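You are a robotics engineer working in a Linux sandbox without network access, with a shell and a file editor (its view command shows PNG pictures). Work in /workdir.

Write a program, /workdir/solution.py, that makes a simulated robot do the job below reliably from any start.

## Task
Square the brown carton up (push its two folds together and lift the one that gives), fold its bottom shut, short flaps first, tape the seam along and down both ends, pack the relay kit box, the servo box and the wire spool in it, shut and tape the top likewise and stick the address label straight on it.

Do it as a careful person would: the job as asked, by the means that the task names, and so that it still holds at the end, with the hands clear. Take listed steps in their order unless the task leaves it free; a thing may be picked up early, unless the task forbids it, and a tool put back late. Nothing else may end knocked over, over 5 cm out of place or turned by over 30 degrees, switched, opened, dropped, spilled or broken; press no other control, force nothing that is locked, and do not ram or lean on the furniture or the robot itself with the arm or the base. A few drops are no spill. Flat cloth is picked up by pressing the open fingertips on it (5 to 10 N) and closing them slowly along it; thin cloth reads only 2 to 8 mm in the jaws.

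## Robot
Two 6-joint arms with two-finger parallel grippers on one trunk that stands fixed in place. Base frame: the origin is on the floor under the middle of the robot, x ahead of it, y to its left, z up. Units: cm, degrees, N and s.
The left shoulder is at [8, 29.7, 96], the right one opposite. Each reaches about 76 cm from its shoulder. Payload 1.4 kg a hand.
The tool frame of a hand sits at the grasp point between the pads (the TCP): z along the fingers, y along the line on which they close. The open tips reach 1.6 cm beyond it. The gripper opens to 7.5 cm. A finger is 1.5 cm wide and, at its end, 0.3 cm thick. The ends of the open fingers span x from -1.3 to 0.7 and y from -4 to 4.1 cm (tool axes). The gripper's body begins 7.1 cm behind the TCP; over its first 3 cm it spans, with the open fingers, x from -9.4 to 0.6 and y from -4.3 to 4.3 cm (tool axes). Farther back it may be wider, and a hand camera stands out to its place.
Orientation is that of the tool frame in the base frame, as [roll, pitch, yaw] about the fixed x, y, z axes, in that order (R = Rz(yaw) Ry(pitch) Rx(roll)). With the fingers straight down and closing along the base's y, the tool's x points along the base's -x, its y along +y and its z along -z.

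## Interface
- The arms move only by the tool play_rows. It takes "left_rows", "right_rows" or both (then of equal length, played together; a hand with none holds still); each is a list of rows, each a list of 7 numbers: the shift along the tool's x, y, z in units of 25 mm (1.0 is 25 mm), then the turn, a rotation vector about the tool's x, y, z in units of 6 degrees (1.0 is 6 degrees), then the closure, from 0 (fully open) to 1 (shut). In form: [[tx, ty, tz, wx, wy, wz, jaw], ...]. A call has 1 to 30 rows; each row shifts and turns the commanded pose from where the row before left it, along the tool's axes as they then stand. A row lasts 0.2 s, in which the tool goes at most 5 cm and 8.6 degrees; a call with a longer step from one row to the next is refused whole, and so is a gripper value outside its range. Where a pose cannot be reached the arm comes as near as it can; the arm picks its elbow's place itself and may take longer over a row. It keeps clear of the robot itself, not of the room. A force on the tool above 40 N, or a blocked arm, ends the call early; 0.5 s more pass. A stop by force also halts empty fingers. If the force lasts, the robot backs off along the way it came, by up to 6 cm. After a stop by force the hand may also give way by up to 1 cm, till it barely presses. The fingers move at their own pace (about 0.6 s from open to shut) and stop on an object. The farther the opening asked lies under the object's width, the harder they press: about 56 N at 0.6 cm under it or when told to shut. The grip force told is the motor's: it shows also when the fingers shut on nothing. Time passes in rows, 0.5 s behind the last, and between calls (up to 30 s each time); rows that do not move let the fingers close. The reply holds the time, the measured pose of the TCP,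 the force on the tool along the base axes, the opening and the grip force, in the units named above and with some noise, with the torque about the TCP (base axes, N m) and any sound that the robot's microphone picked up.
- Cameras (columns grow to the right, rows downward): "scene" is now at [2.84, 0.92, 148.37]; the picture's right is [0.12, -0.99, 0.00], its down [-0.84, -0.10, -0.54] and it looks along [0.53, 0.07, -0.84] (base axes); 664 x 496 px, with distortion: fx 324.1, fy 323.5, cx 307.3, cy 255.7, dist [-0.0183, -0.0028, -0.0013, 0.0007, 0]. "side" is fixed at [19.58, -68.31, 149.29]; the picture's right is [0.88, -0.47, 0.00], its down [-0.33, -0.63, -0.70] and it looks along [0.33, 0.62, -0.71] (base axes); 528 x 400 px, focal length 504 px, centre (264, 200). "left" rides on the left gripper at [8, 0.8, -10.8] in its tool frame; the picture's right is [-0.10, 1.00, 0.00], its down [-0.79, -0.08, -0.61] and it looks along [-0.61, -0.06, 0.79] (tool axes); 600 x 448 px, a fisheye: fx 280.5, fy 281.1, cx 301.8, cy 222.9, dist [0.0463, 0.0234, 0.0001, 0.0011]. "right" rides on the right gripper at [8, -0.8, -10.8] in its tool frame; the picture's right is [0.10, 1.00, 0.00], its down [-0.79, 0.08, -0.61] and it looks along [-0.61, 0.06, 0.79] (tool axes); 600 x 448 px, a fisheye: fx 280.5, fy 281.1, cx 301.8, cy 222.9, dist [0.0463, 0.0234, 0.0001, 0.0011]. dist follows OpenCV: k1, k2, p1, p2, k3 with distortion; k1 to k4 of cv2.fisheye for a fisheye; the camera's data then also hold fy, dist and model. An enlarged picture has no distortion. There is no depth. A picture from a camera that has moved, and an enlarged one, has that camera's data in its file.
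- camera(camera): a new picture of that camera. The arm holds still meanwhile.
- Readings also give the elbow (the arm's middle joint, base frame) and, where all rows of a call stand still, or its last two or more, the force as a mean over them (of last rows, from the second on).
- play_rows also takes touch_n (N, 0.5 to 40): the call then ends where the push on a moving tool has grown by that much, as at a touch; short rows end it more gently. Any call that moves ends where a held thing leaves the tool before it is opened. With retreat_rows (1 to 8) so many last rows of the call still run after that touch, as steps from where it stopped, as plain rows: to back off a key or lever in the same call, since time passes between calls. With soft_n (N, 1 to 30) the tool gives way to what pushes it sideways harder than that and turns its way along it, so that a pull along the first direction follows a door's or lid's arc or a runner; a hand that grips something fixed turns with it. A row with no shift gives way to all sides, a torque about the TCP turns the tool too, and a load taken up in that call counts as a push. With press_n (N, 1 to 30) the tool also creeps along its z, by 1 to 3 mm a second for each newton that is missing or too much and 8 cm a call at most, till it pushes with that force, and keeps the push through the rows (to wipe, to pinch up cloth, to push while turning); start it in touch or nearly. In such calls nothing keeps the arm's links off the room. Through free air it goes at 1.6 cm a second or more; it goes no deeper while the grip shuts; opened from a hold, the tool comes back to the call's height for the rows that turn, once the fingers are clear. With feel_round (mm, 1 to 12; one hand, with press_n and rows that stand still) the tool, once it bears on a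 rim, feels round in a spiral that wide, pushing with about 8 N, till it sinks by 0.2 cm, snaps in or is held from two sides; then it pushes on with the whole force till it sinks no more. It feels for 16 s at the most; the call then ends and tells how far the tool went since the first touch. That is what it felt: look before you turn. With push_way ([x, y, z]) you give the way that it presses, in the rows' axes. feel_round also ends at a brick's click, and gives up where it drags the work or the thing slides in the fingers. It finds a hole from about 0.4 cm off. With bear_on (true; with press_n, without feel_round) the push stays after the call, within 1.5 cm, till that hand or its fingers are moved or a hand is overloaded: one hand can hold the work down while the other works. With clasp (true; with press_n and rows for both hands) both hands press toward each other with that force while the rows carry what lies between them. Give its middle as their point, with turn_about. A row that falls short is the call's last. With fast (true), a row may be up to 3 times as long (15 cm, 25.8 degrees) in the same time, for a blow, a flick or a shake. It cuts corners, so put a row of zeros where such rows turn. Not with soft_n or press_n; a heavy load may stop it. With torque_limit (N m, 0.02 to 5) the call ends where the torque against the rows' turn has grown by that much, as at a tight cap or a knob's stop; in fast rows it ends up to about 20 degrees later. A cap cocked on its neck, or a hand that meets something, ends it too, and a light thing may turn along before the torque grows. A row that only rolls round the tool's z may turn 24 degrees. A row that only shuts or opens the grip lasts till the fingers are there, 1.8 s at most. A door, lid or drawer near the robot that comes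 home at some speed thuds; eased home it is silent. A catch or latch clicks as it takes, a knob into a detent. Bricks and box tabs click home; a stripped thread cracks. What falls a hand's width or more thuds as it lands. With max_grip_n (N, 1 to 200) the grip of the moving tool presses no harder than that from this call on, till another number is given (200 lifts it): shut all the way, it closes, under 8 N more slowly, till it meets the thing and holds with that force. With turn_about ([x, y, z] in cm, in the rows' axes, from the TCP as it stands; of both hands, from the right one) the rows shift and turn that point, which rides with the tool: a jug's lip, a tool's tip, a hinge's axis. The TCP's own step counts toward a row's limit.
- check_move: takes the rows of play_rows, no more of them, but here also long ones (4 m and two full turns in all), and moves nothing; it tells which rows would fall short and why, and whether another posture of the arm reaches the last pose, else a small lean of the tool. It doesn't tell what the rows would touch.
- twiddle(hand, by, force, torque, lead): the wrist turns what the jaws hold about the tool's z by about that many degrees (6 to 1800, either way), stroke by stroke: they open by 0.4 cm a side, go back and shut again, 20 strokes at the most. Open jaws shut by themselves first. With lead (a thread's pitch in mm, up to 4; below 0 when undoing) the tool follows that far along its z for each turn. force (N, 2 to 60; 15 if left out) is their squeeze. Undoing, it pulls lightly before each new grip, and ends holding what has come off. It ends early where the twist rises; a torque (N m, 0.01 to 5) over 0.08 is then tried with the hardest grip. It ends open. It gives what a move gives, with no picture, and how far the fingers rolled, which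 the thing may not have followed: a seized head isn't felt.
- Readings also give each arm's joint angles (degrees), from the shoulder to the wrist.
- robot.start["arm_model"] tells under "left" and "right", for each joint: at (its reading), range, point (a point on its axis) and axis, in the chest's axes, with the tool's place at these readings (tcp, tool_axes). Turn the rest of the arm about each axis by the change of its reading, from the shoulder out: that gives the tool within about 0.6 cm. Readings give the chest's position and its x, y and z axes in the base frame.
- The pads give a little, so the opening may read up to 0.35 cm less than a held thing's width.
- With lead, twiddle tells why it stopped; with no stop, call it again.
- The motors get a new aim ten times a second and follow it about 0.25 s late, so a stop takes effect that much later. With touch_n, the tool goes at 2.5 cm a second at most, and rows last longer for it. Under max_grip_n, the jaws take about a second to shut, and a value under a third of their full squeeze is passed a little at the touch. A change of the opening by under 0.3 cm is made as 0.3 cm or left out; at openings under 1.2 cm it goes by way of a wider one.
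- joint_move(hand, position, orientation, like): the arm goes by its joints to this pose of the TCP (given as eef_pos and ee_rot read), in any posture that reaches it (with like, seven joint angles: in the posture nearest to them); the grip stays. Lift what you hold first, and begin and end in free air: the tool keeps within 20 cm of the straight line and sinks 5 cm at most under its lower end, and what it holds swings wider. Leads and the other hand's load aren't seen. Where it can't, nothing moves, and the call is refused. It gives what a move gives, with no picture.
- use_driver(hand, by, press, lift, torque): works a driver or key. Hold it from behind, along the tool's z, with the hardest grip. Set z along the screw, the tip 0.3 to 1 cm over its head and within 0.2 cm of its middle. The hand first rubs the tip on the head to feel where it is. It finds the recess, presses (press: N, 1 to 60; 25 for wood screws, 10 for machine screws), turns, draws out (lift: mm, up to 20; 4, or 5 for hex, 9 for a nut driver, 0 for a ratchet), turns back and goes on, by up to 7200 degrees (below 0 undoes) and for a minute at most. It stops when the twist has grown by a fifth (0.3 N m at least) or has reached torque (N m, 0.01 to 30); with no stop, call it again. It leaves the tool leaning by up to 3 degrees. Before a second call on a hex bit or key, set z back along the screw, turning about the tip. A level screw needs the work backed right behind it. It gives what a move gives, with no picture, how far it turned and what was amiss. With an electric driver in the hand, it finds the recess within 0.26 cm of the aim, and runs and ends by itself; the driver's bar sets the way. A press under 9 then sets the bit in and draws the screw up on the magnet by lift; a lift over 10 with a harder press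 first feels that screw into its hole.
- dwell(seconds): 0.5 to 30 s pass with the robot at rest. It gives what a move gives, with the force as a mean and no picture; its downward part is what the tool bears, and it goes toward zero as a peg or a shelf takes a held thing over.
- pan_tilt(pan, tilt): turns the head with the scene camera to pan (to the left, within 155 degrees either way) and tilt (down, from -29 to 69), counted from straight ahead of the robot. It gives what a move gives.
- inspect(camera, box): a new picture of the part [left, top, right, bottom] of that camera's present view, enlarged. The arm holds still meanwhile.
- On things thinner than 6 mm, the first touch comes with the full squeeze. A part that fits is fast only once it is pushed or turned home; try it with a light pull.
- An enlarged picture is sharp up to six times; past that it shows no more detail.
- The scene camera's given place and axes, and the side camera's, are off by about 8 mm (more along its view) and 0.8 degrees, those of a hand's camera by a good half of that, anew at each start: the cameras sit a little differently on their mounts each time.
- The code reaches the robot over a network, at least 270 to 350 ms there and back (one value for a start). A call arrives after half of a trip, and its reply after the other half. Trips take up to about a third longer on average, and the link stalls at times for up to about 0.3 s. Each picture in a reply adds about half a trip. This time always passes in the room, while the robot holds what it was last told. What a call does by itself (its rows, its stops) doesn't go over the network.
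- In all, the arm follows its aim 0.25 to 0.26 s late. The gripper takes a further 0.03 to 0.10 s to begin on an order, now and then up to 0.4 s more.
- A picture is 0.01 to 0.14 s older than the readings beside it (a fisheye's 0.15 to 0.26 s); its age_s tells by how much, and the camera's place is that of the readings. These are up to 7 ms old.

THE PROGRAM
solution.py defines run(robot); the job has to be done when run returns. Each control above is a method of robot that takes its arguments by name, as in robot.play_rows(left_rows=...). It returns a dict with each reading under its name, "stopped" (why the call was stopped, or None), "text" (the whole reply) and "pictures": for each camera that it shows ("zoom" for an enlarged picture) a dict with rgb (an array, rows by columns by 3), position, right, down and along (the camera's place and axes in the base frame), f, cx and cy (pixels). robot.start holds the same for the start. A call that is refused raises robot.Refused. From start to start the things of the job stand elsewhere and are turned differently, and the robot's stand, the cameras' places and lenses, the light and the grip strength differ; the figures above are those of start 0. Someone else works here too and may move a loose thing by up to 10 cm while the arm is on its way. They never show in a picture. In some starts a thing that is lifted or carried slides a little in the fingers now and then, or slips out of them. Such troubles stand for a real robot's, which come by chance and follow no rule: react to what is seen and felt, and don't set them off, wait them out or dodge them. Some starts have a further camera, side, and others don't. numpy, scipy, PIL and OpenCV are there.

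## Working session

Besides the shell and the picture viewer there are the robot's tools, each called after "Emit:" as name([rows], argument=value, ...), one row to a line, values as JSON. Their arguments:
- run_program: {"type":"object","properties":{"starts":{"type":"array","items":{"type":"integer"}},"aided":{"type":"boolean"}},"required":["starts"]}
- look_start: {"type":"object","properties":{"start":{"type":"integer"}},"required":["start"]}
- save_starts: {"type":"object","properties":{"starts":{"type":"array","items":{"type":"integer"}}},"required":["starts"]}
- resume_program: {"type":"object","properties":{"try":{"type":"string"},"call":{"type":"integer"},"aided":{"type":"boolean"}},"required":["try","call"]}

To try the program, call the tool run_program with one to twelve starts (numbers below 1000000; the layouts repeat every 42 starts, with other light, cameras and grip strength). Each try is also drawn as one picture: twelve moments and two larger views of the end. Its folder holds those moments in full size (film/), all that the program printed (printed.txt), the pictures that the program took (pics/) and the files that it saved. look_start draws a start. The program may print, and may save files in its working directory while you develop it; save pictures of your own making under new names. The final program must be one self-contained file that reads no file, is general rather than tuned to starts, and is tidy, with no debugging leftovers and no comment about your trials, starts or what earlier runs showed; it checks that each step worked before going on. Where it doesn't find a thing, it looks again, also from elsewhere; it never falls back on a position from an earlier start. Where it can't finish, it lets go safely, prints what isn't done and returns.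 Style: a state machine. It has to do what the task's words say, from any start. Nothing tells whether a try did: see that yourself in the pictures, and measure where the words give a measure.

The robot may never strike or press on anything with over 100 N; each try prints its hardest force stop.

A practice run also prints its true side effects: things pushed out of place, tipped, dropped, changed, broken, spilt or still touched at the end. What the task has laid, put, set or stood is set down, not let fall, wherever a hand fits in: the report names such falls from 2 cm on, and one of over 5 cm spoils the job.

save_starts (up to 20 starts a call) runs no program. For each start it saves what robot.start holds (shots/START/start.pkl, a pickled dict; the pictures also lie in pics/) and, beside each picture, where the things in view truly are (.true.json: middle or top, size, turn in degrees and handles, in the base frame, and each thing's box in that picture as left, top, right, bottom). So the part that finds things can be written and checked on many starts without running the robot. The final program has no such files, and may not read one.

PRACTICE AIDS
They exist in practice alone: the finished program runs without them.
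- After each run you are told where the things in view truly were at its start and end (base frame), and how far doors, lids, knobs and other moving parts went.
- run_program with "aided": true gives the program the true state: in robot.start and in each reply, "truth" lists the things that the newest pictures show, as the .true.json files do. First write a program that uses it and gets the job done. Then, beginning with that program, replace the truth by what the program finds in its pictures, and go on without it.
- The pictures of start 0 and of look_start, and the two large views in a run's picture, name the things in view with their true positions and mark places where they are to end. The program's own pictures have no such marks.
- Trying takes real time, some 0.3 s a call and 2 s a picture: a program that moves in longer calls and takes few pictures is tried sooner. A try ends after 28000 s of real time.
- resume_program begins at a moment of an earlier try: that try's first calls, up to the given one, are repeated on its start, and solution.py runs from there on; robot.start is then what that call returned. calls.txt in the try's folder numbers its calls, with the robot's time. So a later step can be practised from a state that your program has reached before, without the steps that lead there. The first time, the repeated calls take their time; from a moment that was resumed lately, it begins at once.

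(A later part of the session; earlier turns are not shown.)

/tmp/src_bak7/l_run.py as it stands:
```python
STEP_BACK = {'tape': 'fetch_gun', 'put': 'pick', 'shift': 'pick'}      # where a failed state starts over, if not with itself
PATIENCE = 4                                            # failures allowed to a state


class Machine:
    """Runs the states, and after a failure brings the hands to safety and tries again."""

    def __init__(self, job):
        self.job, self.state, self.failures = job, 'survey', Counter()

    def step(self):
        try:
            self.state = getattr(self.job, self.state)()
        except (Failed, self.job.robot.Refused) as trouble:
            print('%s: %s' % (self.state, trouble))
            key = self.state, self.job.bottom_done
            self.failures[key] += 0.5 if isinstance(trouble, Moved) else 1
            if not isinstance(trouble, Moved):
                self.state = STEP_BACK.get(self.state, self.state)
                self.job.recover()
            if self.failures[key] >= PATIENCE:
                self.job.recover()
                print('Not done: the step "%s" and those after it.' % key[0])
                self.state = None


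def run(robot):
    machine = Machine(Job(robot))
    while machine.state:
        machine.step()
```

```bash
cd /workdir; cat src/k_job.py | head -520
```

```text
# ---------------------------------------------------------------- the job

SQUARING_PLACE, FLAP_PLACE, TAPING_PLACE = vec(44, -12, -90), vec(39, -4, -90), vec(42, -15, -49)
TIPPING_PLACE, PACKING_PLACE = vec(44, -10, -90), {LEFT: vec(38, -1, -130), RIGHT: vec(38, -2, -50)}


class Job(Worker):
    """The state machine: each state does one step, checks it and names the next state."""

    def __init__(self, robot):
        super().__init__(robot)
        self.bottom_done, self.packer, self.label_roll, self.drags, self.squeezes = False, LEFT, None, 0, 0

    def survey(self):
        self.raise_arms()
        shots = self.eyes.calibrate()
        found = {}
        for name, finder in {'carton': find_flat, **FINDERS}.items():
            found[name] = first_found(map(finder, chain(shots, self.views())))
            if found[name] is None:
                raise Failed('the %s is not to be seen' % name)
        self.carton = Carton(found.pop('carton'), 90, 2)
        self.room.places.update(found)
        shot = max(shots, key=lambda shot: shot.axes[2] @ unit(self.carton.centre - shot.origin))
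        known = shot.outline(self.room.boxes()[1:] + [self.carton.hull(), PLATE], 1.2)
        self.room.edge = edge = find_edge(shot, self.carton.centre, known)
        left = rz(edge[2])[:2, 1]
        wall = max([place[:2] @ left + 12 for place in found.values()] + [vec(x, 43) @ left for x in (-15, 15)])
        self.room.places['wall'] = np.r_[edge[:2] + wall * left, edge[2]]
        leaflet = find_leaflet(shot, edge, known)
        if leaflet is not None:
            self.room.places['leaflet'] = leaflet
        self.packer = LEFT if np.mean([found[name][1] for name in ITEMS]) > 0 else RIGHT
        self.look()
        return 'park_gun'

    # -- squaring up

    def park_gun(self):
        """Lays the gun aside, to make room for the carton and ready for the grip that it is used with."""
        parking = plan_gun_parking(self.room, self.carton)
        if parking is not None and self.gun_home is None:
            self.find('gun')
            self.move_gun(parking)
        return 'square_up'

    def square_up(self):
        flat, room = self.carton, self.room
        if flat.corner > 30:
            return 'stand_up'
        plan = plan_squaring(room, flat) if abs(wrap(flat.place[2] + 90)) < 70 else None
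        if not plan or plan.score < 0.4 and self.drags < 5:
            _, way = first_good(stations(room, flat, SQUARING_PLACE, beside=SQUARING_HANDS),
                                lambda goal: weakest(plan_drag(room, flat, goal), lambda: plan_squaring(room, goal)), 1.3)
            if way and (not plan or way.score > plan.score + 0.3):
                self.drag(way)
                return 'square_up'
        if not plan:
            raise Failed('there is no room to square the carton up')
        self.lift_fold(plan)
        if self.carton.corner < 30:
            raise Failed('the carton stayed flat')
        return 'stand_up'

    def lift_fold(self, plan):
        """The carton gives only when both fingertips meet the folds between the two boards.

        So they stand on the table: the left ones shut, the right ones opened till the upper finger is as high as its fold."""
        arms, flat = self.arms, self.carton
        along, R = flat.R[:, 0], {hand: plan.poses[hand][0][1] for hand in HANDS}
        tips = {hand: plan.poses[hand][0][0] + R[hand] @ TIP for hand in HANDS}
        gauge = 1 - ((FOLD_HEIGHT + 0.15 * wrap(-self.squeezes, 3)) / abs(R[RIGHT][2, 1]) - 0.6) / 7.5

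        def push(force, tip, down=0):
            forces = {LEFT: 0.9 * force * along - 4 * Z, RIGHT: -force * along - down * Z}
            goals = {hand: pressing(hand, tip_at(at, R[hand]), forces[hand]) for hand, at in ((LEFT, tips[LEFT]), (RIGHT, tip))}
            return arms.play({hand: between(arms.aim[hand], goal, max(4, steps_between(arms.aim[hand], goal, 1.5, 4)))
                              for hand, goal in goals.items()})

        def span():
            return (arms.point(RIGHT) - arms.point(LEFT)) @ along

        arms.travel({hand: tip_at(tips[hand] + 5 * Z, R[hand]) for hand in HANDS}, 1)
        self.still_there()
        self.squeezes += 1
        arms.grip([RIGHT], gauge)
        for below in (0, 0.8, 0.6):
            arms.follow([{hand: tip_at(tips[hand] - below * Z, R[hand]) for hand in HANDS}], step=0.8)
            tips = {hand: vec(*tips[hand][:2], arms.point(hand)[2]) for hand in HANDS}
        push(0, tips[RIGHT] + 0.45 * Z)
        arms.grip([RIGHT], 1)
        arms.shift(RIGHT, -4.8 * along, step=0.5)
        tips = {hand: vec(*arms.point(hand)[:2], tips[hand][2]) for hand in HANDS}
        push(0, tips[RIGHT] + 1.1 * along + 0.45 * Z)
        arms.grip([RIGHT], gauge)
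        push(0, tips[RIGHT] + 1.1 * along, 3)
        fold = tips[RIGHT] + 0.6 * along
        push(8, fold, 3)
        shut = span()
        LOG('set', 8, 0, arms, tips)
        for force, height in ((13, 0), (15, 1.2), (20, 1.6), (25, 2), (29, 2.4)):
            if not push(force, fold + height * Z) or span() < shut - 3:
                break
            LOG('ramp', force, shut - span(), arms, tips)
        for angle, force in ((22, 18), (33, 12), (45, 7)):
            push(force, fold_arc(flat, fold, [angle])[0])
            LOG('arc', angle, shut - span(), arms, tips)
        opened = span() < shut - 3.2
        if opened:
            for angle, force in ((60, 5), (75, 4), (90, 4), (100, 4), (107, 4)):
                push(force, fold_arc(flat, fold, [angle])[0], 2)
                LOG('arc', angle, shut - span(), arms, tips)
            arms.wait(12)
        back = fold_arc(flat, fold, (90, 75, 60, 45) if opened else (30, 15, 6))
        arms.follow([{LEFT: tip_at(tips[LEFT], R[LEFT]), RIGHT: tip_at(tip + 0.6 * along, R[RIGHT])} for tip in back], step=1)
        arms.follow([{LEFT: tip_at(tips[LEFT] + 2.5 * (Z - 0.7 * along), R[LEFT]),
                      RIGHT: tip_at(back[-1] + 3 * along + 4 * Z, R[RIGHT])}], step=1.5)
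        self.raise_arms()
        self.look(flat.but(corner=60, place=flat.place - np.r_[along[:2] * (1.5 + WIDTH / 2 * (1 - cos(60))), 0]), flat)

    def drag(self, plan):
        """Slides the flat carton under two fingertips, making up for what the soft joints leave undone."""
        arms, ahead = self.arms, dict.fromkeys(HANDS, np.zeros(3))

        def above(step, height):
            return {hand: (poses[step][0] + height * Z, poses[step][1]) for hand, poses in plan.poses.items()}

        def pressed(step):
            return {hand: pressing(hand, (p + ahead[hand], R), -7 * Z) for hand, (p, R) in above(step, 0).items()}

        arms.travel(above(0, 4), 1)
        self.still_there()
        self.drags += 1
        arms.follow([above(0, 0.5), pressed(0)], step=0.8)
        goals = {hand: arms.point(hand) + poses[3][0] - poses[0][0] for hand, poses in plan.poses.items()}
        arms.follow([pressed(step) for step in (1, 2, 3)], step=0.8)
        for _ in range(3):
            ahead = {hand: ahead[hand] + np.clip(goals[hand] - arms.point(hand), -1.5, 1.5) * (X + Y) for hand in HANDS}
            arms.follow([pressed(3)], step=0.5)
        arms.follow([above(3, 0.5), above(3, 4)], step=1)
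        self.raise_arms()
        self.look(plan.goal, self.carton)

    def stand_up(self):
        """Tips the lying carton so that its working end is on top."""
        if self.carton.tilt:
            tube = self.carton
            ideal = vec(*FLAP_PLACE[:2], tube.place[2] / 2 - 45)
            _, plan = first_good(stations(self.room, tube.but(tilt=0), ideal, 60), lambda c: plan_raising(self.room, tube, c), 1.2)
            if not plan:
                raise Failed('there is no room to stand the carton up')
            self.by_flaps(plan)
        if self.carton.tilt:
            raise Failed('the carton did not stand up')
        return 'pick' if self.bottom_done else 'true_up'

    def true_up(self):
        """Bends the corner creases past square until the tube stays square."""
        for seconds in (4, 15, 30):
            off = self.carton.corner - 90
            if abs(off) < 5:
                break
            corner = WIDEST_CORNER + 3 if off < 0 else 60 - off / 2
            plan = self.bring(FLAP_PLACE, lambda c: plan_shear(self.room, c, corner), 0.3, 60)
            self.by_flaps(plan, 7, seconds)
        if abs(self.carton.corner - 90) > 9:
            raise Failed('the carton will not stay square')
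        return 'fold_short'

    # -- folding and taping

    def fold_short(self):
        """Folds both short flaps in and pinches them against their walls till they set."""
        for _ in range(2):
            if self.carton.flaps[SHORT].min() > 85 or self.carton.flaps[LONG].max() > 30:
                return 'fold_long'
            plan = self.bring(FLAP_PLACE, lambda c: plan_short(self.room, c), 0.7)
            self.approach(plan, 1 - PINCH_OPEN / 7.5)
            self.play(plan, range(1, 5), step=1.2)
            self.arms.grip(HANDS, 1 - PINCH_SHUT / 7.5)
            self.arms.wait(30)
            self.arms.grip(HANDS, 1 - PINCH_OPEN / 7.5)
            self.play(plan, [5], step=1.5)
            self.raise_arms()
            self.look(self.carton.folded(SHORT, 90), refolded=True)
        if self.carton.flaps[SHORT].min() < 75:
            raise Failed('a short flap springs back too far')
        return 'fold_long'

    def fold_long(self):
        """Folds one long flap down and holds it till it sets, while the other hand backs the carton."""
        if self.carton.flaps[LONG].min() > 44:
            return 'fetch_gun'
        self.bring(TAPING_PLACE, lambda c: weakest(plan_tape(self.room, c), lambda: plan_long(self.room, c)))
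        walls, arms = facing_walls(self.carton, LONG), self.arms
        hand = RIGHT if self.carton.flaps[walls[RIGHT]] <= 44 else LEFT
        poses = plan_long(self.room, self.carton).poses
        arc, backing = poses[hand][:6], poses[OTHER[hand]][6]
        off = backing[0] + 2 * self.carton.outward(walls[OTHER[hand]]), backing[1]
        arms.travel({hand: arc[0], OTHER[hand]: off}, 1)
        self.still_there()
        arms.line(OTHER[hand], backing, step=0.7)
        force = vec(0, 4, 0)
        for angle in (*range(0, 91, 10), 90):
            axes = self.carton.folded([walls[hand]], angle).axes[4 + walls[hand]] * vec(1, -1, 1)
            tip = flap_arc(self.carton, walls[hand], [angle], LONG_RADIUS)[0]
            arms.line(hand, pressing(hand, tip_at(tip, arc[0][1]), axes @ force), step=0.6)
            force = np.clip(force + 3.5 * (tip - arms.point(hand)) @ axes, (-5, 2, -3), (5, 20, 6))
        arms.wait(25)
        arms.line(OTHER[hand], off, step=0.7)
        arms.line(hand, *arc[:0:-1], step=1.2)
        self.raise_arms()
        self.look(self.carton.folded([walls[hand]], 52), refolded=True)
        if self.carton.flaps[walls[hand]] <= 44:
            raise Failed('a long flap springs back too far')
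        return 'fold_long'

    def fetch_gun(self):
        self.find('gun')
        self.bring(TAPING_PLACE, lambda c: plan_tape(self.room, c), 0.3)
        for _ in range(3):
            plan = plan_gun_grasp(self.room, self.carton, self.room.places['gun'], WORK_GRIP)
            if plan and plan.score > 0.6:
                self.take_gun(WORK_GRIP)
                self.arms.line(RIGHT, laden(plan.poses[RIGHT][2], WORK_GRIP), step=1.5)
                return 'tape'
            parking = plan_gun_parking(self.room, self.carton)
            if parking is not None:
                self.move_gun(parking)
        raise Failed('the gun cannot be taken in hand')

    def tape(self):
        """The left hand holds the flaps down while the gun runs up the far end, along the seam and down the near end."""
        arms, plan = self.arms, plan_tape(self.room, self.carton)
        if not plan:
            raise Failed('there is no room to tape the carton')
        shut, left = self.carton.folded(WALLS, 90), plan.poses[LEFT]
        stroke = Stroke(arms, self.eyes, shut)
        arms.travel({RIGHT: stroke.command(*GUN_COURSE[0])})
        self.check_hold(RIGHT)
        stroke.go(*GUN_COURSE[0])
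        stroke.sight()
        if abs(stroke.aside) > 3.5:
            raise Failed('the gun has slipped in the hand')
        arms.travel({LEFT: left[0]}, 0)
        self.still_there()
        arms.line(LEFT, left[1], step=0.6)
        arms.line(LEFT, left[2], pressing(LEFT, left[2], -18 * Z), step=0.4, jaw=0.35, jaws_over=(0, 0.5))
        if arms.point(LEFT)[2] > shut.on_top(0, 0)[2] + 2:
            raise Failed('the long flaps do not close')
        level = stroke.up_far_end()
        arms.line(LEFT, left[2], left[1], step=0.6)
        arms.line(LEFT, left[3], step=1, jaw=1)
        arms.line(LEFT, pressing(LEFT, left[4], -15 * Z), step=0.5)
        finished = stroke.down_near_end(level)
        arms.line(LEFT, left[4], left[3], step=0.6)
        self.raise_arms(LEFT)
        self.set_down(RIGHT)
        self.raise_arms()
        if taped_share(self.look(shut), self.carton) < 0.9 or not finished:
            self.carton = self.carton.folded(LONG, 60)
            raise Failed('the tape is not laid all along')
        return 'return_gun' if self.bottom_done else 'turn_over'

    def turn_over(self):
        """Lays the carton on its side, open end toward the robot."""
        if self.carton.tilt == 0:
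            self.by_clasp(self.bring(TIPPING_PLACE, lambda c: abs(c.place[2] + 90) < 25 and plan_clasp(self.room, c, c.but(tilt=-90)), 0.7))
        if self.carton.tilt != -90:
            raise Failed('the carton did not tip over')
        self.carton, self.bottom_done = self.carton.other_end(), True
        return 'stand_up'

    # -- packing

    def unpacked(self):
        return next((name for name in ITEMS if name not in self.carton.contents), None)

    def take_item(self, name, plan, grip):
        (hand, poses), = plan.poses.items()
        self.take_up(hand, name, grip, poses, grip_width(name, grip))
        self.arms.line(hand, poses[2], step=1.5)
        return hand

    def pick(self):
        name, hand = self.unpacked(), self.packer
        if name is None:
            return 'fold_short'
        self.find(name)
        if not packing_picks(self.room, None, name, hand):
            return 'shift'
        self.carton = self.carton.facing(PACKING_PLACE[hand][2])
        if slots_for(self.carton, name)[0, 1] < 0:
            return 'turn_round'
        plan = self.bring(PACKING_PLACE[hand], lambda c: plan_item(self.room, c, name, hand), 0.3)
        self.take_item(name, plan, plan.goal)
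        return 'put'

    def turn_round(self):
        """Turns the carton so that the next slot comes to the side away from the packing arm, where the hand has room."""
        ideals = [PACKING_PLACE[self.packer] + angle * Z for angle in (180, -180, 140, -140, 110, -110)]
        goals = [goal for ideal in ideals for goal in stations(self.room, self.carton, ideal, 0)[:4]]
        _, plan = first_good(goals, lambda goal: plan_carry(self.room, self.carton, goal))
        if not plan:
            raise Failed('there is no room to turn the carton round')
        self.by_flaps(plan)
        return 'pick'

    def shift(self):
        """Sets a thing that lies badly for packing down in a better spot."""
        name = self.unpacked()
        plan = self.bring(PACKING_PLACE[self.packer], lambda c: plan_shift(self.room, c, name, self.packer), 0.1)
        grip, spot = plan.goal
        self.set_down(self.take_item(name, plan, grip), spot)
        self.raise_arms()
        return 'pick'

    def put(self):
        (hand, (name, grip, _)), = self.held.items()
        plan = plan_put(self.room, self.carton, name, hand, grip)
        if not plan:
            raise Failed('there is no room for the %s in the carton' % name)
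        self.approach(plan, None)
        self.check_hold(hand)
        self.eyes.from_hand(hand)
        self.play(plan, range(1, 5), step=1)
        self.play(plan, [5], step=0.6)
        self.eyes.from_hand(hand)
        self.let_go(hand, self.arms.opening(hand) + LET_GO)
        self.play(plan, range(4, -1, -1), step=1.2)
        return 'check_in'

    def check_in(self):
        """Looks into the carton for the thing that was handled last."""
        name = self.unpacked()
        self.raise_arms()
        seen = find_inside(self.look(), self.carton, name)
        if seen is not None:
            slot = min(slots_for(self.carton, name), key=lambda slot: np.linalg.norm(slot - seen))
            self.carton = self.carton.but(contents={**self.carton.contents, name: slot if np.linalg.norm(slot - seen) < 3.5 else seen})
        return 'pick'

    # -- finishing

    def return_gun(self):
        self.find('gun')
        aim = home = self.gun_home
        for leeway in (1, 1, 1.3, 1.6):
            place = self.room.places['gun']
            if np.linalg.norm(placed(ROLL, place) - placed(ROLL, home)) < 2.5 * leeway and abs(wrap(place[2] - home[2])) < 14 * leeway:
                return 'peel'
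            self.move_gun(aim)
            aim = aim + np.clip(wrap(home - self.room.places['gun']), (-2, -2, -10), (2, 2, 10))
        raise Failed('the gun is not back in its place')

    def peel(self):
        self.find('label')
        plan, arms = self.bring(TAPING_PLACE, lambda c: plan_label(self.room, c), 0.4), self.arms
        arms.travel({LEFT: plan.poses[LEFT][0]}, 0.35)
        self.eyes.from_hand(LEFT)
        self.play(plan, (1, 2), step=0.5)
        self.eyes.from_hand(LEFT)
        arms.grip([LEFT], 1)
        self.play(plan, (3, 4, 5), step=0.5)
        self.eyes.from_hand(LEFT)
        self.label_roll, arms.load[LEFT] = plan.goal, LABEL_BALLS * vec(1, np.sign(plan.poses[LEFT][0][1][2, 1]), 1, 1)
        return 'stick'

    def stick(self):
        arms, plan = self.arms, plan_stick(self.room, self.carton, self.label_roll)
        if not plan:
            raise Failed('there is no room to stick the label on')
        left, right = plan.poses[LEFT], plan.poses[RIGHT]
        arms.travel({LEFT: left[0]})
        self.still_there()
        self.eyes.close_up(arms.point(LEFT), 12)
        self.eyes.from_hand(LEFT)
        arms.line(LEFT, *left[1:5], step=0.5)
        self.eyes.close_up(arms.point(LEFT), 12)
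        arms.load[LEFT] = ()
        arms.travel({RIGHT: right[4]}, 1)
        arms.line(RIGHT, right[5], pressing(RIGHT, right[5], -6 * Z), step=0.5)
        arms.line(LEFT, left[5], step=0.15, jaw=0.84, jaws_over=(0, 1))
        arms.line(LEFT, *left[6:], step=0.5)
        self.eyes.from_hand(LEFT)
        arms.line(RIGHT, right[5], right[4], step=0.7)
        self.raise_arms(LEFT)
        for x in (0, -4):
            spot = right[5][0] + (x - PINNING[5][0]) * self.carton.R[:, 0], right[5][1]
            arms.line(RIGHT, (spot[0] + 3 * Z, spot[1]), step=1.5)
            arms.line(RIGHT, spot, pressing(RIGHT, spot, -6 * Z), spot, (spot[0] + 3 * Z, spot[1]), step=0.5)
        return 'check_label'

    def check_label(self):
        self.raise_arms()
        label = find_stuck_label(self.look(), self.carton)
        if label is None:
            raise Failed('the label is not to be seen on the carton')
        print('Done.' if abs(label[2]) < 10 else 'Not done: the label is %.0f degrees askew.' % abs(label[2]))
        return None
```

```bash
cd /workdir; cat src/j_worker.py src/l_run.py src/i_eyes.py
```

```text
# ---------------------------------------------------------------- what all steps share

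RAISED = vec(0, -10, 60, 35, 90, 0)                     # joint angles that leave the table in view
FINDERS = {'gun': find_gun, 'label': find_label, **{name: lambda shot, name=name: find_item(shot, name) for name in ITEMS}}
Held = namedtuple('Held', 'name grip place')            # the place is where it can be set down


class Worker:
    """Looks at the carton and the things, moves the carton, and takes up and sets down things."""

    def __init__(self, robot):
        self.robot, self.room, self.carton, self.held = robot, Room(), None, {}
        self.gun_home, self.doubted = None, np.zeros(3)
        self.arms = Arms(robot, lambda: self.room.boxes() + (self.carton.panels() if self.carton else []))
        self.eyes = Eyes(robot, self.arms)

    def raise_arms(self, *hands):
        goals = {hand: forward(hand, RAISED)[2:] for hand in hands or HANDS}
        far = {hand: goal for hand, goal in goals.items() if np.linalg.norm(goal[0] - self.arms.aim[hand][0]) > 3}
        if far:
            self.arms.travel(far)
        for hand in goals:
            self.arms.resettle(hand)

    def look(self, *guesses, refolded=False):
        """Finds how the carton stands, close to a guess if it can, else by a search of the table; returns the picture."""
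        guesses = guesses or (self.carton,)
        for attempt in range(4):
            centre = guesses[0].centre
            fit = CartonFit(self.eyes.close_up(centre, 24), centre)
            seen = max((fit.best(guess, guess.loose_flaps(refolded)) for guess in guesses), key=fit.score)
            if fit.doubt(seen) < 0.2 and np.linalg.norm(seen.centre - centre) < 6:
                self.carton = seen
                return fit.shot
            self.raise_arms()
            pan = heading(centre) + (0, 25, -25, 0)[attempt]
            guesses = (seen,) if fit.doubt(seen) < 0.2 else find_carton(self.eyes.turn_head(pan, 57), self.carton) or guesses
        raise Failed('the carton is not to be made out')

    def still_there(self):
        """Looks again when the hands have come near, as the carton may have been moved meanwhile."""
        before = self.carton
        fit = CartonFit(self.eyes.close_up(before.centre, 24), before.centre)
        seen = fit.best(before, rigid=True)
        if np.abs(seen.points - before.points)[WALLS].max() > 1.3 and fit.score(seen) > fit.score(before) + 15:
            self.carton = seen
            raise Moved('the carton has been moved')

    def views(self):
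        """Pictures of the table from one side to the other, first wide and then enlarged."""
        for pan in (0, 40, -40, 70, -70):
            yield self.eyes.turn_head(pan, 57)
        for x, y in ((32, 20), (56, 16), (44, -14), (46, -46), (26, 46), (60, 44), (18, -50)):
            yield self.eyes.close_up(vec(x, y, TABLE), 23)

    def find(self, name):
        """Looks for a thing where it was last seen, then all round; behind the carton it counts as being where it was."""
        self.raise_arms()
        finder, last = FINDERS[name], self.room.places.get(name)

        def closely(rough):
            return finder(self.eyes.close_up(placed(ROLL * 0.7 if name == 'gun' else 3 * Z, rough), 19 if name == 'gun' else 14))

        place = None if last is None else closely(last)
        hidden = last is not None and self.eyes.view.hides(self.carton.hull(), placed(3 * Z, last))
        if place is None:
            rough = first_found(map(finder, islice(self.views(), 2 if hidden else None)))
            if rough is None and not hidden:
                raise Failed('the %s is not to be seen' % name)
            place = last if rough is None else first_found((closely(rough), rough))
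        self.room.places[name] = place

    def close_look(self, hand, name):
        """How far a thing lies from where it is thought to be, as the hand above it sees it."""
        shot, place = self.eyes.from_hand(hand), self.room.places[name]
        seen = find_handle(shot, place) if name == 'gun' else find_item(shot, name)
        if seen is not None and np.linalg.norm(seen[:2] - place[:2]) < 2.5:
            return np.r_[seen[:2] - place[:2], 0]
        doubted, self.doubted = self.doubted, place
        if np.linalg.norm(doubted[:2] - place[:2]) > 1:
            self.room.places[name] = place if seen is None or name == 'gun' else seen
            raise Moved('the %s has been moved' % name)
        return np.zeros(3)

    # -- moving the carton

    def approach(self, plan, jaw):
        self.arms.travel({hand: poses[0] for hand, poses in plan.poses.items()}, jaw)
        self.still_there()

    def play(self, plan, steps, **options):
        return self.arms.follow([{hand: poses[k] for hand, poses in plan.poses.items()} for k in steps], **options)

    def by_flaps(self, plan, pause=None, seconds=0):
        """Takes hold of flaps, goes through the plan and lets go."""
        hands, count, before = list(plan.poses), len(next(iter(plan.poses.values()))), self.carton
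        self.approach(plan, 0.5 if before.tilt == 0 else 0.07)
        self.play(plan, [1], step=1.2)
        if before.tilt:
            self.arms.grip(hands, 0.7)
            self.play(plan, [2], step=0.5, jaws=dict.fromkeys(hands, 0.82), jaws_over=(0, 0.6))
        held = self.arms.grip(hands, 1) > 0.1
        if held:
            self.play(plan, range(2, pause or count - 1), step=1.5)
            if pause:
                self.arms.wait(seconds)
                self.play(plan, range(pause, count - 1), step=1.5)
            self.carton = plan.goal
        self.arms.grip(hands, 0.55)
        self.play(plan, [-1 if held else 0], step=1.5)
        self.raise_arms(*hands)
        self.look(*((self.carton, before) if before.tilt else ()))
        if not held:
            raise Failed('the flap was missed')

    def by_clasp(self, plan):
        """Carries the carton between the fingertips."""
        self.approach(plan, 1)
        self.play(plan, [1], step=0.6)
        courses = [{hand: poses[k] for hand, poses in plan.poses.items()} for k in range(1, len(plan.poses[LEFT]) - 1)]
        force = 9 if self.carton.flaps[4:].min() > 80 or self.carton.flaps[:4].min() > 80 else 4
        self.arms.follow([{hand: pressing(hand, pose, force * unit(poses[OTHER[hand]][0] - pose[0])) for hand, pose in poses.items()}
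                          for poses in courses], step=1)
        self.carton = plan.goal
        self.play(plan, [-2, -1], step=0.6)
        self.raise_arms()
        self.look()

    def bring(self, ideal, plan, good=1.0, spread=30):
        """Takes the standing carton to a place where `plan` can be done, if it isn't at one, and returns that plan."""
        for attempt in range(4):
            self.carton = self.carton.facing(ideal[2])
            made = plan(self.carton)
            if attempt == 3 or made and made.score >= good:
                break
            _, way = first_good(stations(self.room, self.carton, ideal, spread),
                                lambda goal: weakest(plan_move(self.room, self.carton, goal), lambda: plan(goal)), good + 0.4)
            if not way and not made:
                halfway = self.carton.toward(self.carton.but(place=ideal), 0.5)
                _, way = first_good(stations(self.room, self.carton, halfway.place, 10), lambda goal: plan_move(self.room, self.carton, goal))
            if not way or made and made.score > way.score - 0.3:
                break
            (self.by_flaps if len(way.poses) == 1 else self.by_clasp)(way)
            good = min(good, way.score / 2)
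        if not made:
            raise Failed('there is no room to work on the carton')
        return made

    # -- taking up and setting down

    def take_up(self, hand, name, grip, poses, width):
        """Goes down through the first two poses and shuts the jaws on a thing of that width."""
        arms = self.arms
        arms.travel({hand: poses[0]}, 0.2 if name == 'gun' else 0)
        off = self.close_look(hand, name)
        arms.line(hand, *[(p + off, R) for p, R in poses[:2]], step=1)
        if abs(arms.grip([hand], 1) - width) > 0.7:
            arms.grip([hand], 0)
            arms.line(hand, poses[0], step=1.5)
            raise Failed('the %s was missed' % name)
        self.held[hand] = Held(name, grip, self.room.places.pop(name) + off)
        arms.load[hand] = in_tool(grip, GUN_BALLS + vec(0, 0, 0, 1.5) if name == 'gun' else item_balls(name))

    def let_go(self, hand, opening):
        self.arms.grip([hand], max(0, 1 - opening / 7.5))
        self.arms.load[hand] = ()
        return self.held.pop(hand)

    def check_hold(self, hand):
        if self.arms.opening(hand) < 1:
            raise Failed('the %s has slipped from the hand' % self.let_go(hand, 7.5).name)

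    def take_gun(self, grip):
        place = self.room.places['gun']
        grasp = gun_grasp(place, grip)
        self.take_up(RIGHT, 'gun', grip, [backed(grasp, 7), grasp], 2 * HANDLE[1])
        self.gun_home = place if self.gun_home is None else self.gun_home
        self.arms.line(RIGHT, laden(gun_grasp(self.held[RIGHT].place, grip, 3), grip), step=0.7)

    def lay_gun(self, place):
        """Lowers the gun from just above a place, until the table bears it, and lets go."""
        grip = self.held[RIGHT].grip
        self.arms.line(RIGHT, laden(gun_grasp(place, grip, 2.5), grip), step=1)
        self.check_hold(RIGHT)
        self.arms.line(RIGHT, laden(gun_grasp(place, grip), grip, 0.5), gun_grasp(place, grip, -0.2), step=0.4)
        self.let_go(RIGHT, 6)
        self.room.places['gun'] = place
        self.arms.line(RIGHT, backed(gun_grasp(place, grip), 7), step=1.5)

    def move_gun(self, goal):
        plan = plan_gun_move(self.room, self.carton, self.room.places['gun'], goal)
        if not plan:
            raise Failed('there is no room to move the gun')
        self.take_gun(plan.goal)
        self.arms.line(RIGHT, *[laden(pose, plan.goal) for pose in plan.poses[RIGHT][2:-2]], step=1.2)
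        self.lay_gun(goal)
        self.find('gun')

    def set_down(self, hand, place=None):
        """Sets down what a hand holds, at a place or else where it was taken from."""
        name, grip, home = self.held[hand]
        place = home if place is None else place
        if name == 'gun':
            self.arms.travel({RIGHT: laden(gun_grasp(place, grip, 7), grip)})
            self.lay_gun(place)
        else:
            plan = plan_pick(self.room, self.carton, name, hand, grip, place)
            if not plan:
                raise Failed('there is no room to set the %s down' % name)
            self.arms.travel({hand: plan.poses[hand][2]})
            self.check_hold(hand)
            self.arms.line(hand, plan.poses[hand][1], step=0.7)
            self.let_go(hand, 7.5)
            self.room.places[name] = place
            self.arms.line(hand, plan.poses[hand][0], step=1.5)

    def recover(self):
        """Takes the push off the work, lifts the hands, sets down what they hold and looks at the carton."""
        arms = self.arms
        low = {hand: arms.pose(hand) for hand in HANDS if arms.point(hand)[2] < TABLE + 24}
        if RIGHT in low and RIGHT in self.held and self.held[RIGHT].name == 'gun':
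            low[RIGHT] = laden(low[RIGHT], self.held[RIGHT].grip)
        if low:
            on_flaps = {hand: 0.7 for hand in low if 0.15 < arms.opening(hand) < 0.6}
            arms.follow([low], step=0.7, jaws=on_flaps)
            arms.follow([{hand: (p + 7 * Z, R) for hand, (p, R) in low.items()}], step=1)
        for hand in list(self.held):
            self.check_hold(hand)
            self.set_down(hand)
        self.raise_arms()
        if self.carton:
            self.look(refolded=True)


class Stroke:
    """Runs the gun's roller over the carton: x counts toward its far end and z from its top."""

    def __init__(self, arms, eyes, carton):
        self.arms, self.eyes, self.carton = arms, eyes, carton
        self.side, self.aside, self.heard = 0.0, 0.0, ''        # aside: how far the roller is beside its reading

    def roller(self):
        return self.arms.point(RIGHT, in_tool(WORK_GRIP, ROLLER))

    def sight(self):
        """Sees by how much the roller is off the seam beyond what the arm's readings tell."""
        off = find_roller(self.eyes.close_up(self.roller(), 14), self.roller(), self.arms.pose(RIGHT)[1] @ WORK_GRIP.R[2])
        if off is not None:
            self.step_aside(self.aside - off @ self.carton.R[:, 1])

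    def step_aside(self, by):
        self.side, self.aside = self.side + by, self.aside - by

    def command(self, x, z, steepness, push=(0, 0)):
        pose = laden(gun_pose(self.carton, x, self.side, z, steepness), WORK_GRIP)
        return pressing(RIGHT, pose, self.carton.R @ vec(push[0], 0, push[1]), in_tool(WORK_GRIP, ROLLER))

    def go(self, x, z, steepness, push=(0, 0), step=0.5):
        """Goes there, pushing along x and z with so many newtons, and returns the x and z that it got to."""
        if not self.arms.line(RIGHT, self.command(x, z, steepness, push), step=step):
            raise Failed('the gun is held up')
        self.heard += ''.join(re.findall('heard:.*', self.arms.reply['text']))
        x, y, z = (self.roller() - self.carton.on_top(0, 0)) @ self.carton.R
        self.side = np.clip(self.side - 0.35 * np.clip(y + self.aside, -1, 1), -4, 4)
        return x, z

    def up_far_end(self):
        """Rolls up the far wall, lifts over its edge and starts along the top; returns the height of the top."""
        for push, shift in ((7, 0), (9, 1.3), (9, -2.6)):
            self.step_aside(shift)
            self.go(15, -TAPE_DOWN, FAR_WALL, step=1)
            self.go(14, -TAPE_DOWN, FAR_WALL)
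            x, _ = self.go(12, -TAPE_DOWN, FAR_WALL, (-push, 0))
            wall, _ = self.go(x, -1.4, FAR_WALL, (-push, 0))
            if 'rip' in self.heard:
                break
        else:
            raise Failed('the tape does not stick')
        self.go(wall, -0.3, FAR_WALL, (-5, 0))
        self.go(wall, 0.3, FAR_WALL, (-3, 0))
        self.go(wall + 1, 0.6, FAR_WALL)
        self.go(wall + 1, 2.9, FAR_WALL)
        x, _ = self.go(wall - 0.9, 2.9, FAR_WALL)
        _, z = self.go(2 * wall - 2.2 - x, 1, FAR_WALL - 2, (0, -3))
        z = self.along([wall - 1.6, wall - 3.2], [FAR_WALL - 3, FAR_WALL - 6], z)
        self.sight()
        return self.along((5, 3), (82, FIRST_STRETCH), z)

    def along(self, places, slopes, z):
        """Rolls along the top, each step pressing anew from the height that it has found."""
        for x, steepness in zip(places, slopes):
            _, z = self.go(x, z, steepness, (0, -8), 0.7)
        return z

    def down_near_end(self, z):
        level, edge = self.along(np.linspace(1, -7, 5), np.linspace(FIRST_STRETCH, NEAR_WALL, 6)[1:], z), -7
        for along in np.arange(-8, -16, -0.5):
            x, z = self.go(along, level, NEAR_WALL, (0, -8 if along > -10 else -7))
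            edge = x if z > level - 0.25 else edge
            if z < level - 0.8:
                break
        for push, shift in ((7, 0), (9, 1.3), (9, -2.6)):
            self.step_aside(shift)
            self.go(edge - 2.4, level - 2.6, NEAR_WALL)
            self.heard = ''
            wall, _ = self.go(edge - 1.6, level - 2.8, NEAR_WALL, (push, 0))
            self.go(wall, level - 1.5 - TAPE_DOWN, NEAR_WALL, (push, 0))
            if 'rip' in self.heard:
                break
        stuck = 'rip' in self.heard
        for steepness in (40, 48, CUTTING, CUTTING + 8):
            if self.heard.rfind('snap') <= self.heard.rfind('rip'):
                self.go(wall, level - 1.5 - TAPE_DOWN, steepness, (5, 0))
        for x, z, steepness in GUN_COURSE[-2:]:
            self.go(x, z, steepness, step=1)
        return stuck and self.heard.rfind('snap') > self.heard.rfind('rip')


STEP_BACK = {'tape': 'fetch_gun', 'put': 'check_in', 'shift': 'pick', 'turn_round': 'pick', 'fold_long': 'fold_short'}
PATIENCE, MOST_VISITS = 4, 24                           # failures allowed to a state, and how often it may run at all


class Machine:
    """Runs the states. After a failure it brings the hands to safety and starts that state, or the one before, over."""

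    def __init__(self, job):
        self.job, self.state, self.upset = job, 'survey', False
        self.failures, self.visits = Counter(), Counter()

    def step(self):
        key = self.state, self.job.bottom_done
        self.visits[key] += 1
        if self.failures[key] >= PATIENCE or self.visits[key] > MOST_VISITS:
            return self.give_up()
        try:
            if self.upset:
                self.job.recover()
                self.upset = False
            self.state = getattr(self.job, self.state)()
        except Moved as change:
            print('%s: %s' % (self.state, change))
        except Exception as trouble:
            print('%s: %s' % (self.state, trouble))
            self.failures[key] += 1
            self.state, self.upset = STEP_BACK.get(self.state, self.state), True

    def give_up(self):
        print('Not done: the step "%s" and those after it.' % self.state)
        self.state = None
        for action in (self.job.recover, lambda: self.job.arms.grip(HANDS, 0)):
            try:
                action()
            except Exception as trouble:
                print('While letting go: %s' % trouble)


def run(robot):
    machine = Machine(Job(robot))
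    while machine.state:
        machine.step()
class Eyes:
    """Takes pictures with the head camera and the hand cameras."""

    def __init__(self, robot, arms):
        self.robot, self.arms = robot, arms
        self.mount, self.grey, self.view = np.zeros(6), None, None

    def _shot(self, picture):
        balls = np.vstack([self.arms.balls(hand) for hand in HANDS])
        return Shot(picture, self.mount, self.grey, balls + vec(0, 0, 0, 0.8))

    def turn_head(self, pan, tilt):
        self.robot.pan_tilt(pan=float(pan), tilt=float(np.clip(tilt, 30, 68)))
        self.view = self._shot(self.robot.camera(camera='scene')['pictures']['scene'])
        self.grey = self.view.grey
        return self.view

    def calibrate(self):
        """Looks round, finds how the camera sits on its mount and returns the pictures."""
        shots = [self.turn_head(pan, tilt) for pan, tilt in ((0, 57), (0, 36), (32, 62), (-32, 62))]
        self.mount = find_mount(shots, shots[0].free)
        return [shot.mounted(self.mount) for shot in shots]

    def close_up(self, point, radius):
        """An enlarged picture of what lies within the radius of a point."""
        way = unit(point - self.view.origin)
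        if way @ self.view.axes[2] < cos(16):
            self.turn_head(heading(way), np.degrees(np.arcsin(-way[2])))
        middle, half = self.view.pixels(point), radius * self.view.scale(point) * vec(1.33, 1)
        box = np.clip([middle - half, middle + half], 0, (self.view.width, self.view.height))
        return self._shot(self.robot.inspect(camera='scene', box=[int(v) for v in box.ravel()])['pictures']['zoom'])

    def from_hand(self, hand):
        return Shot(self.robot.camera(camera=hand)['pictures'][hand])
```

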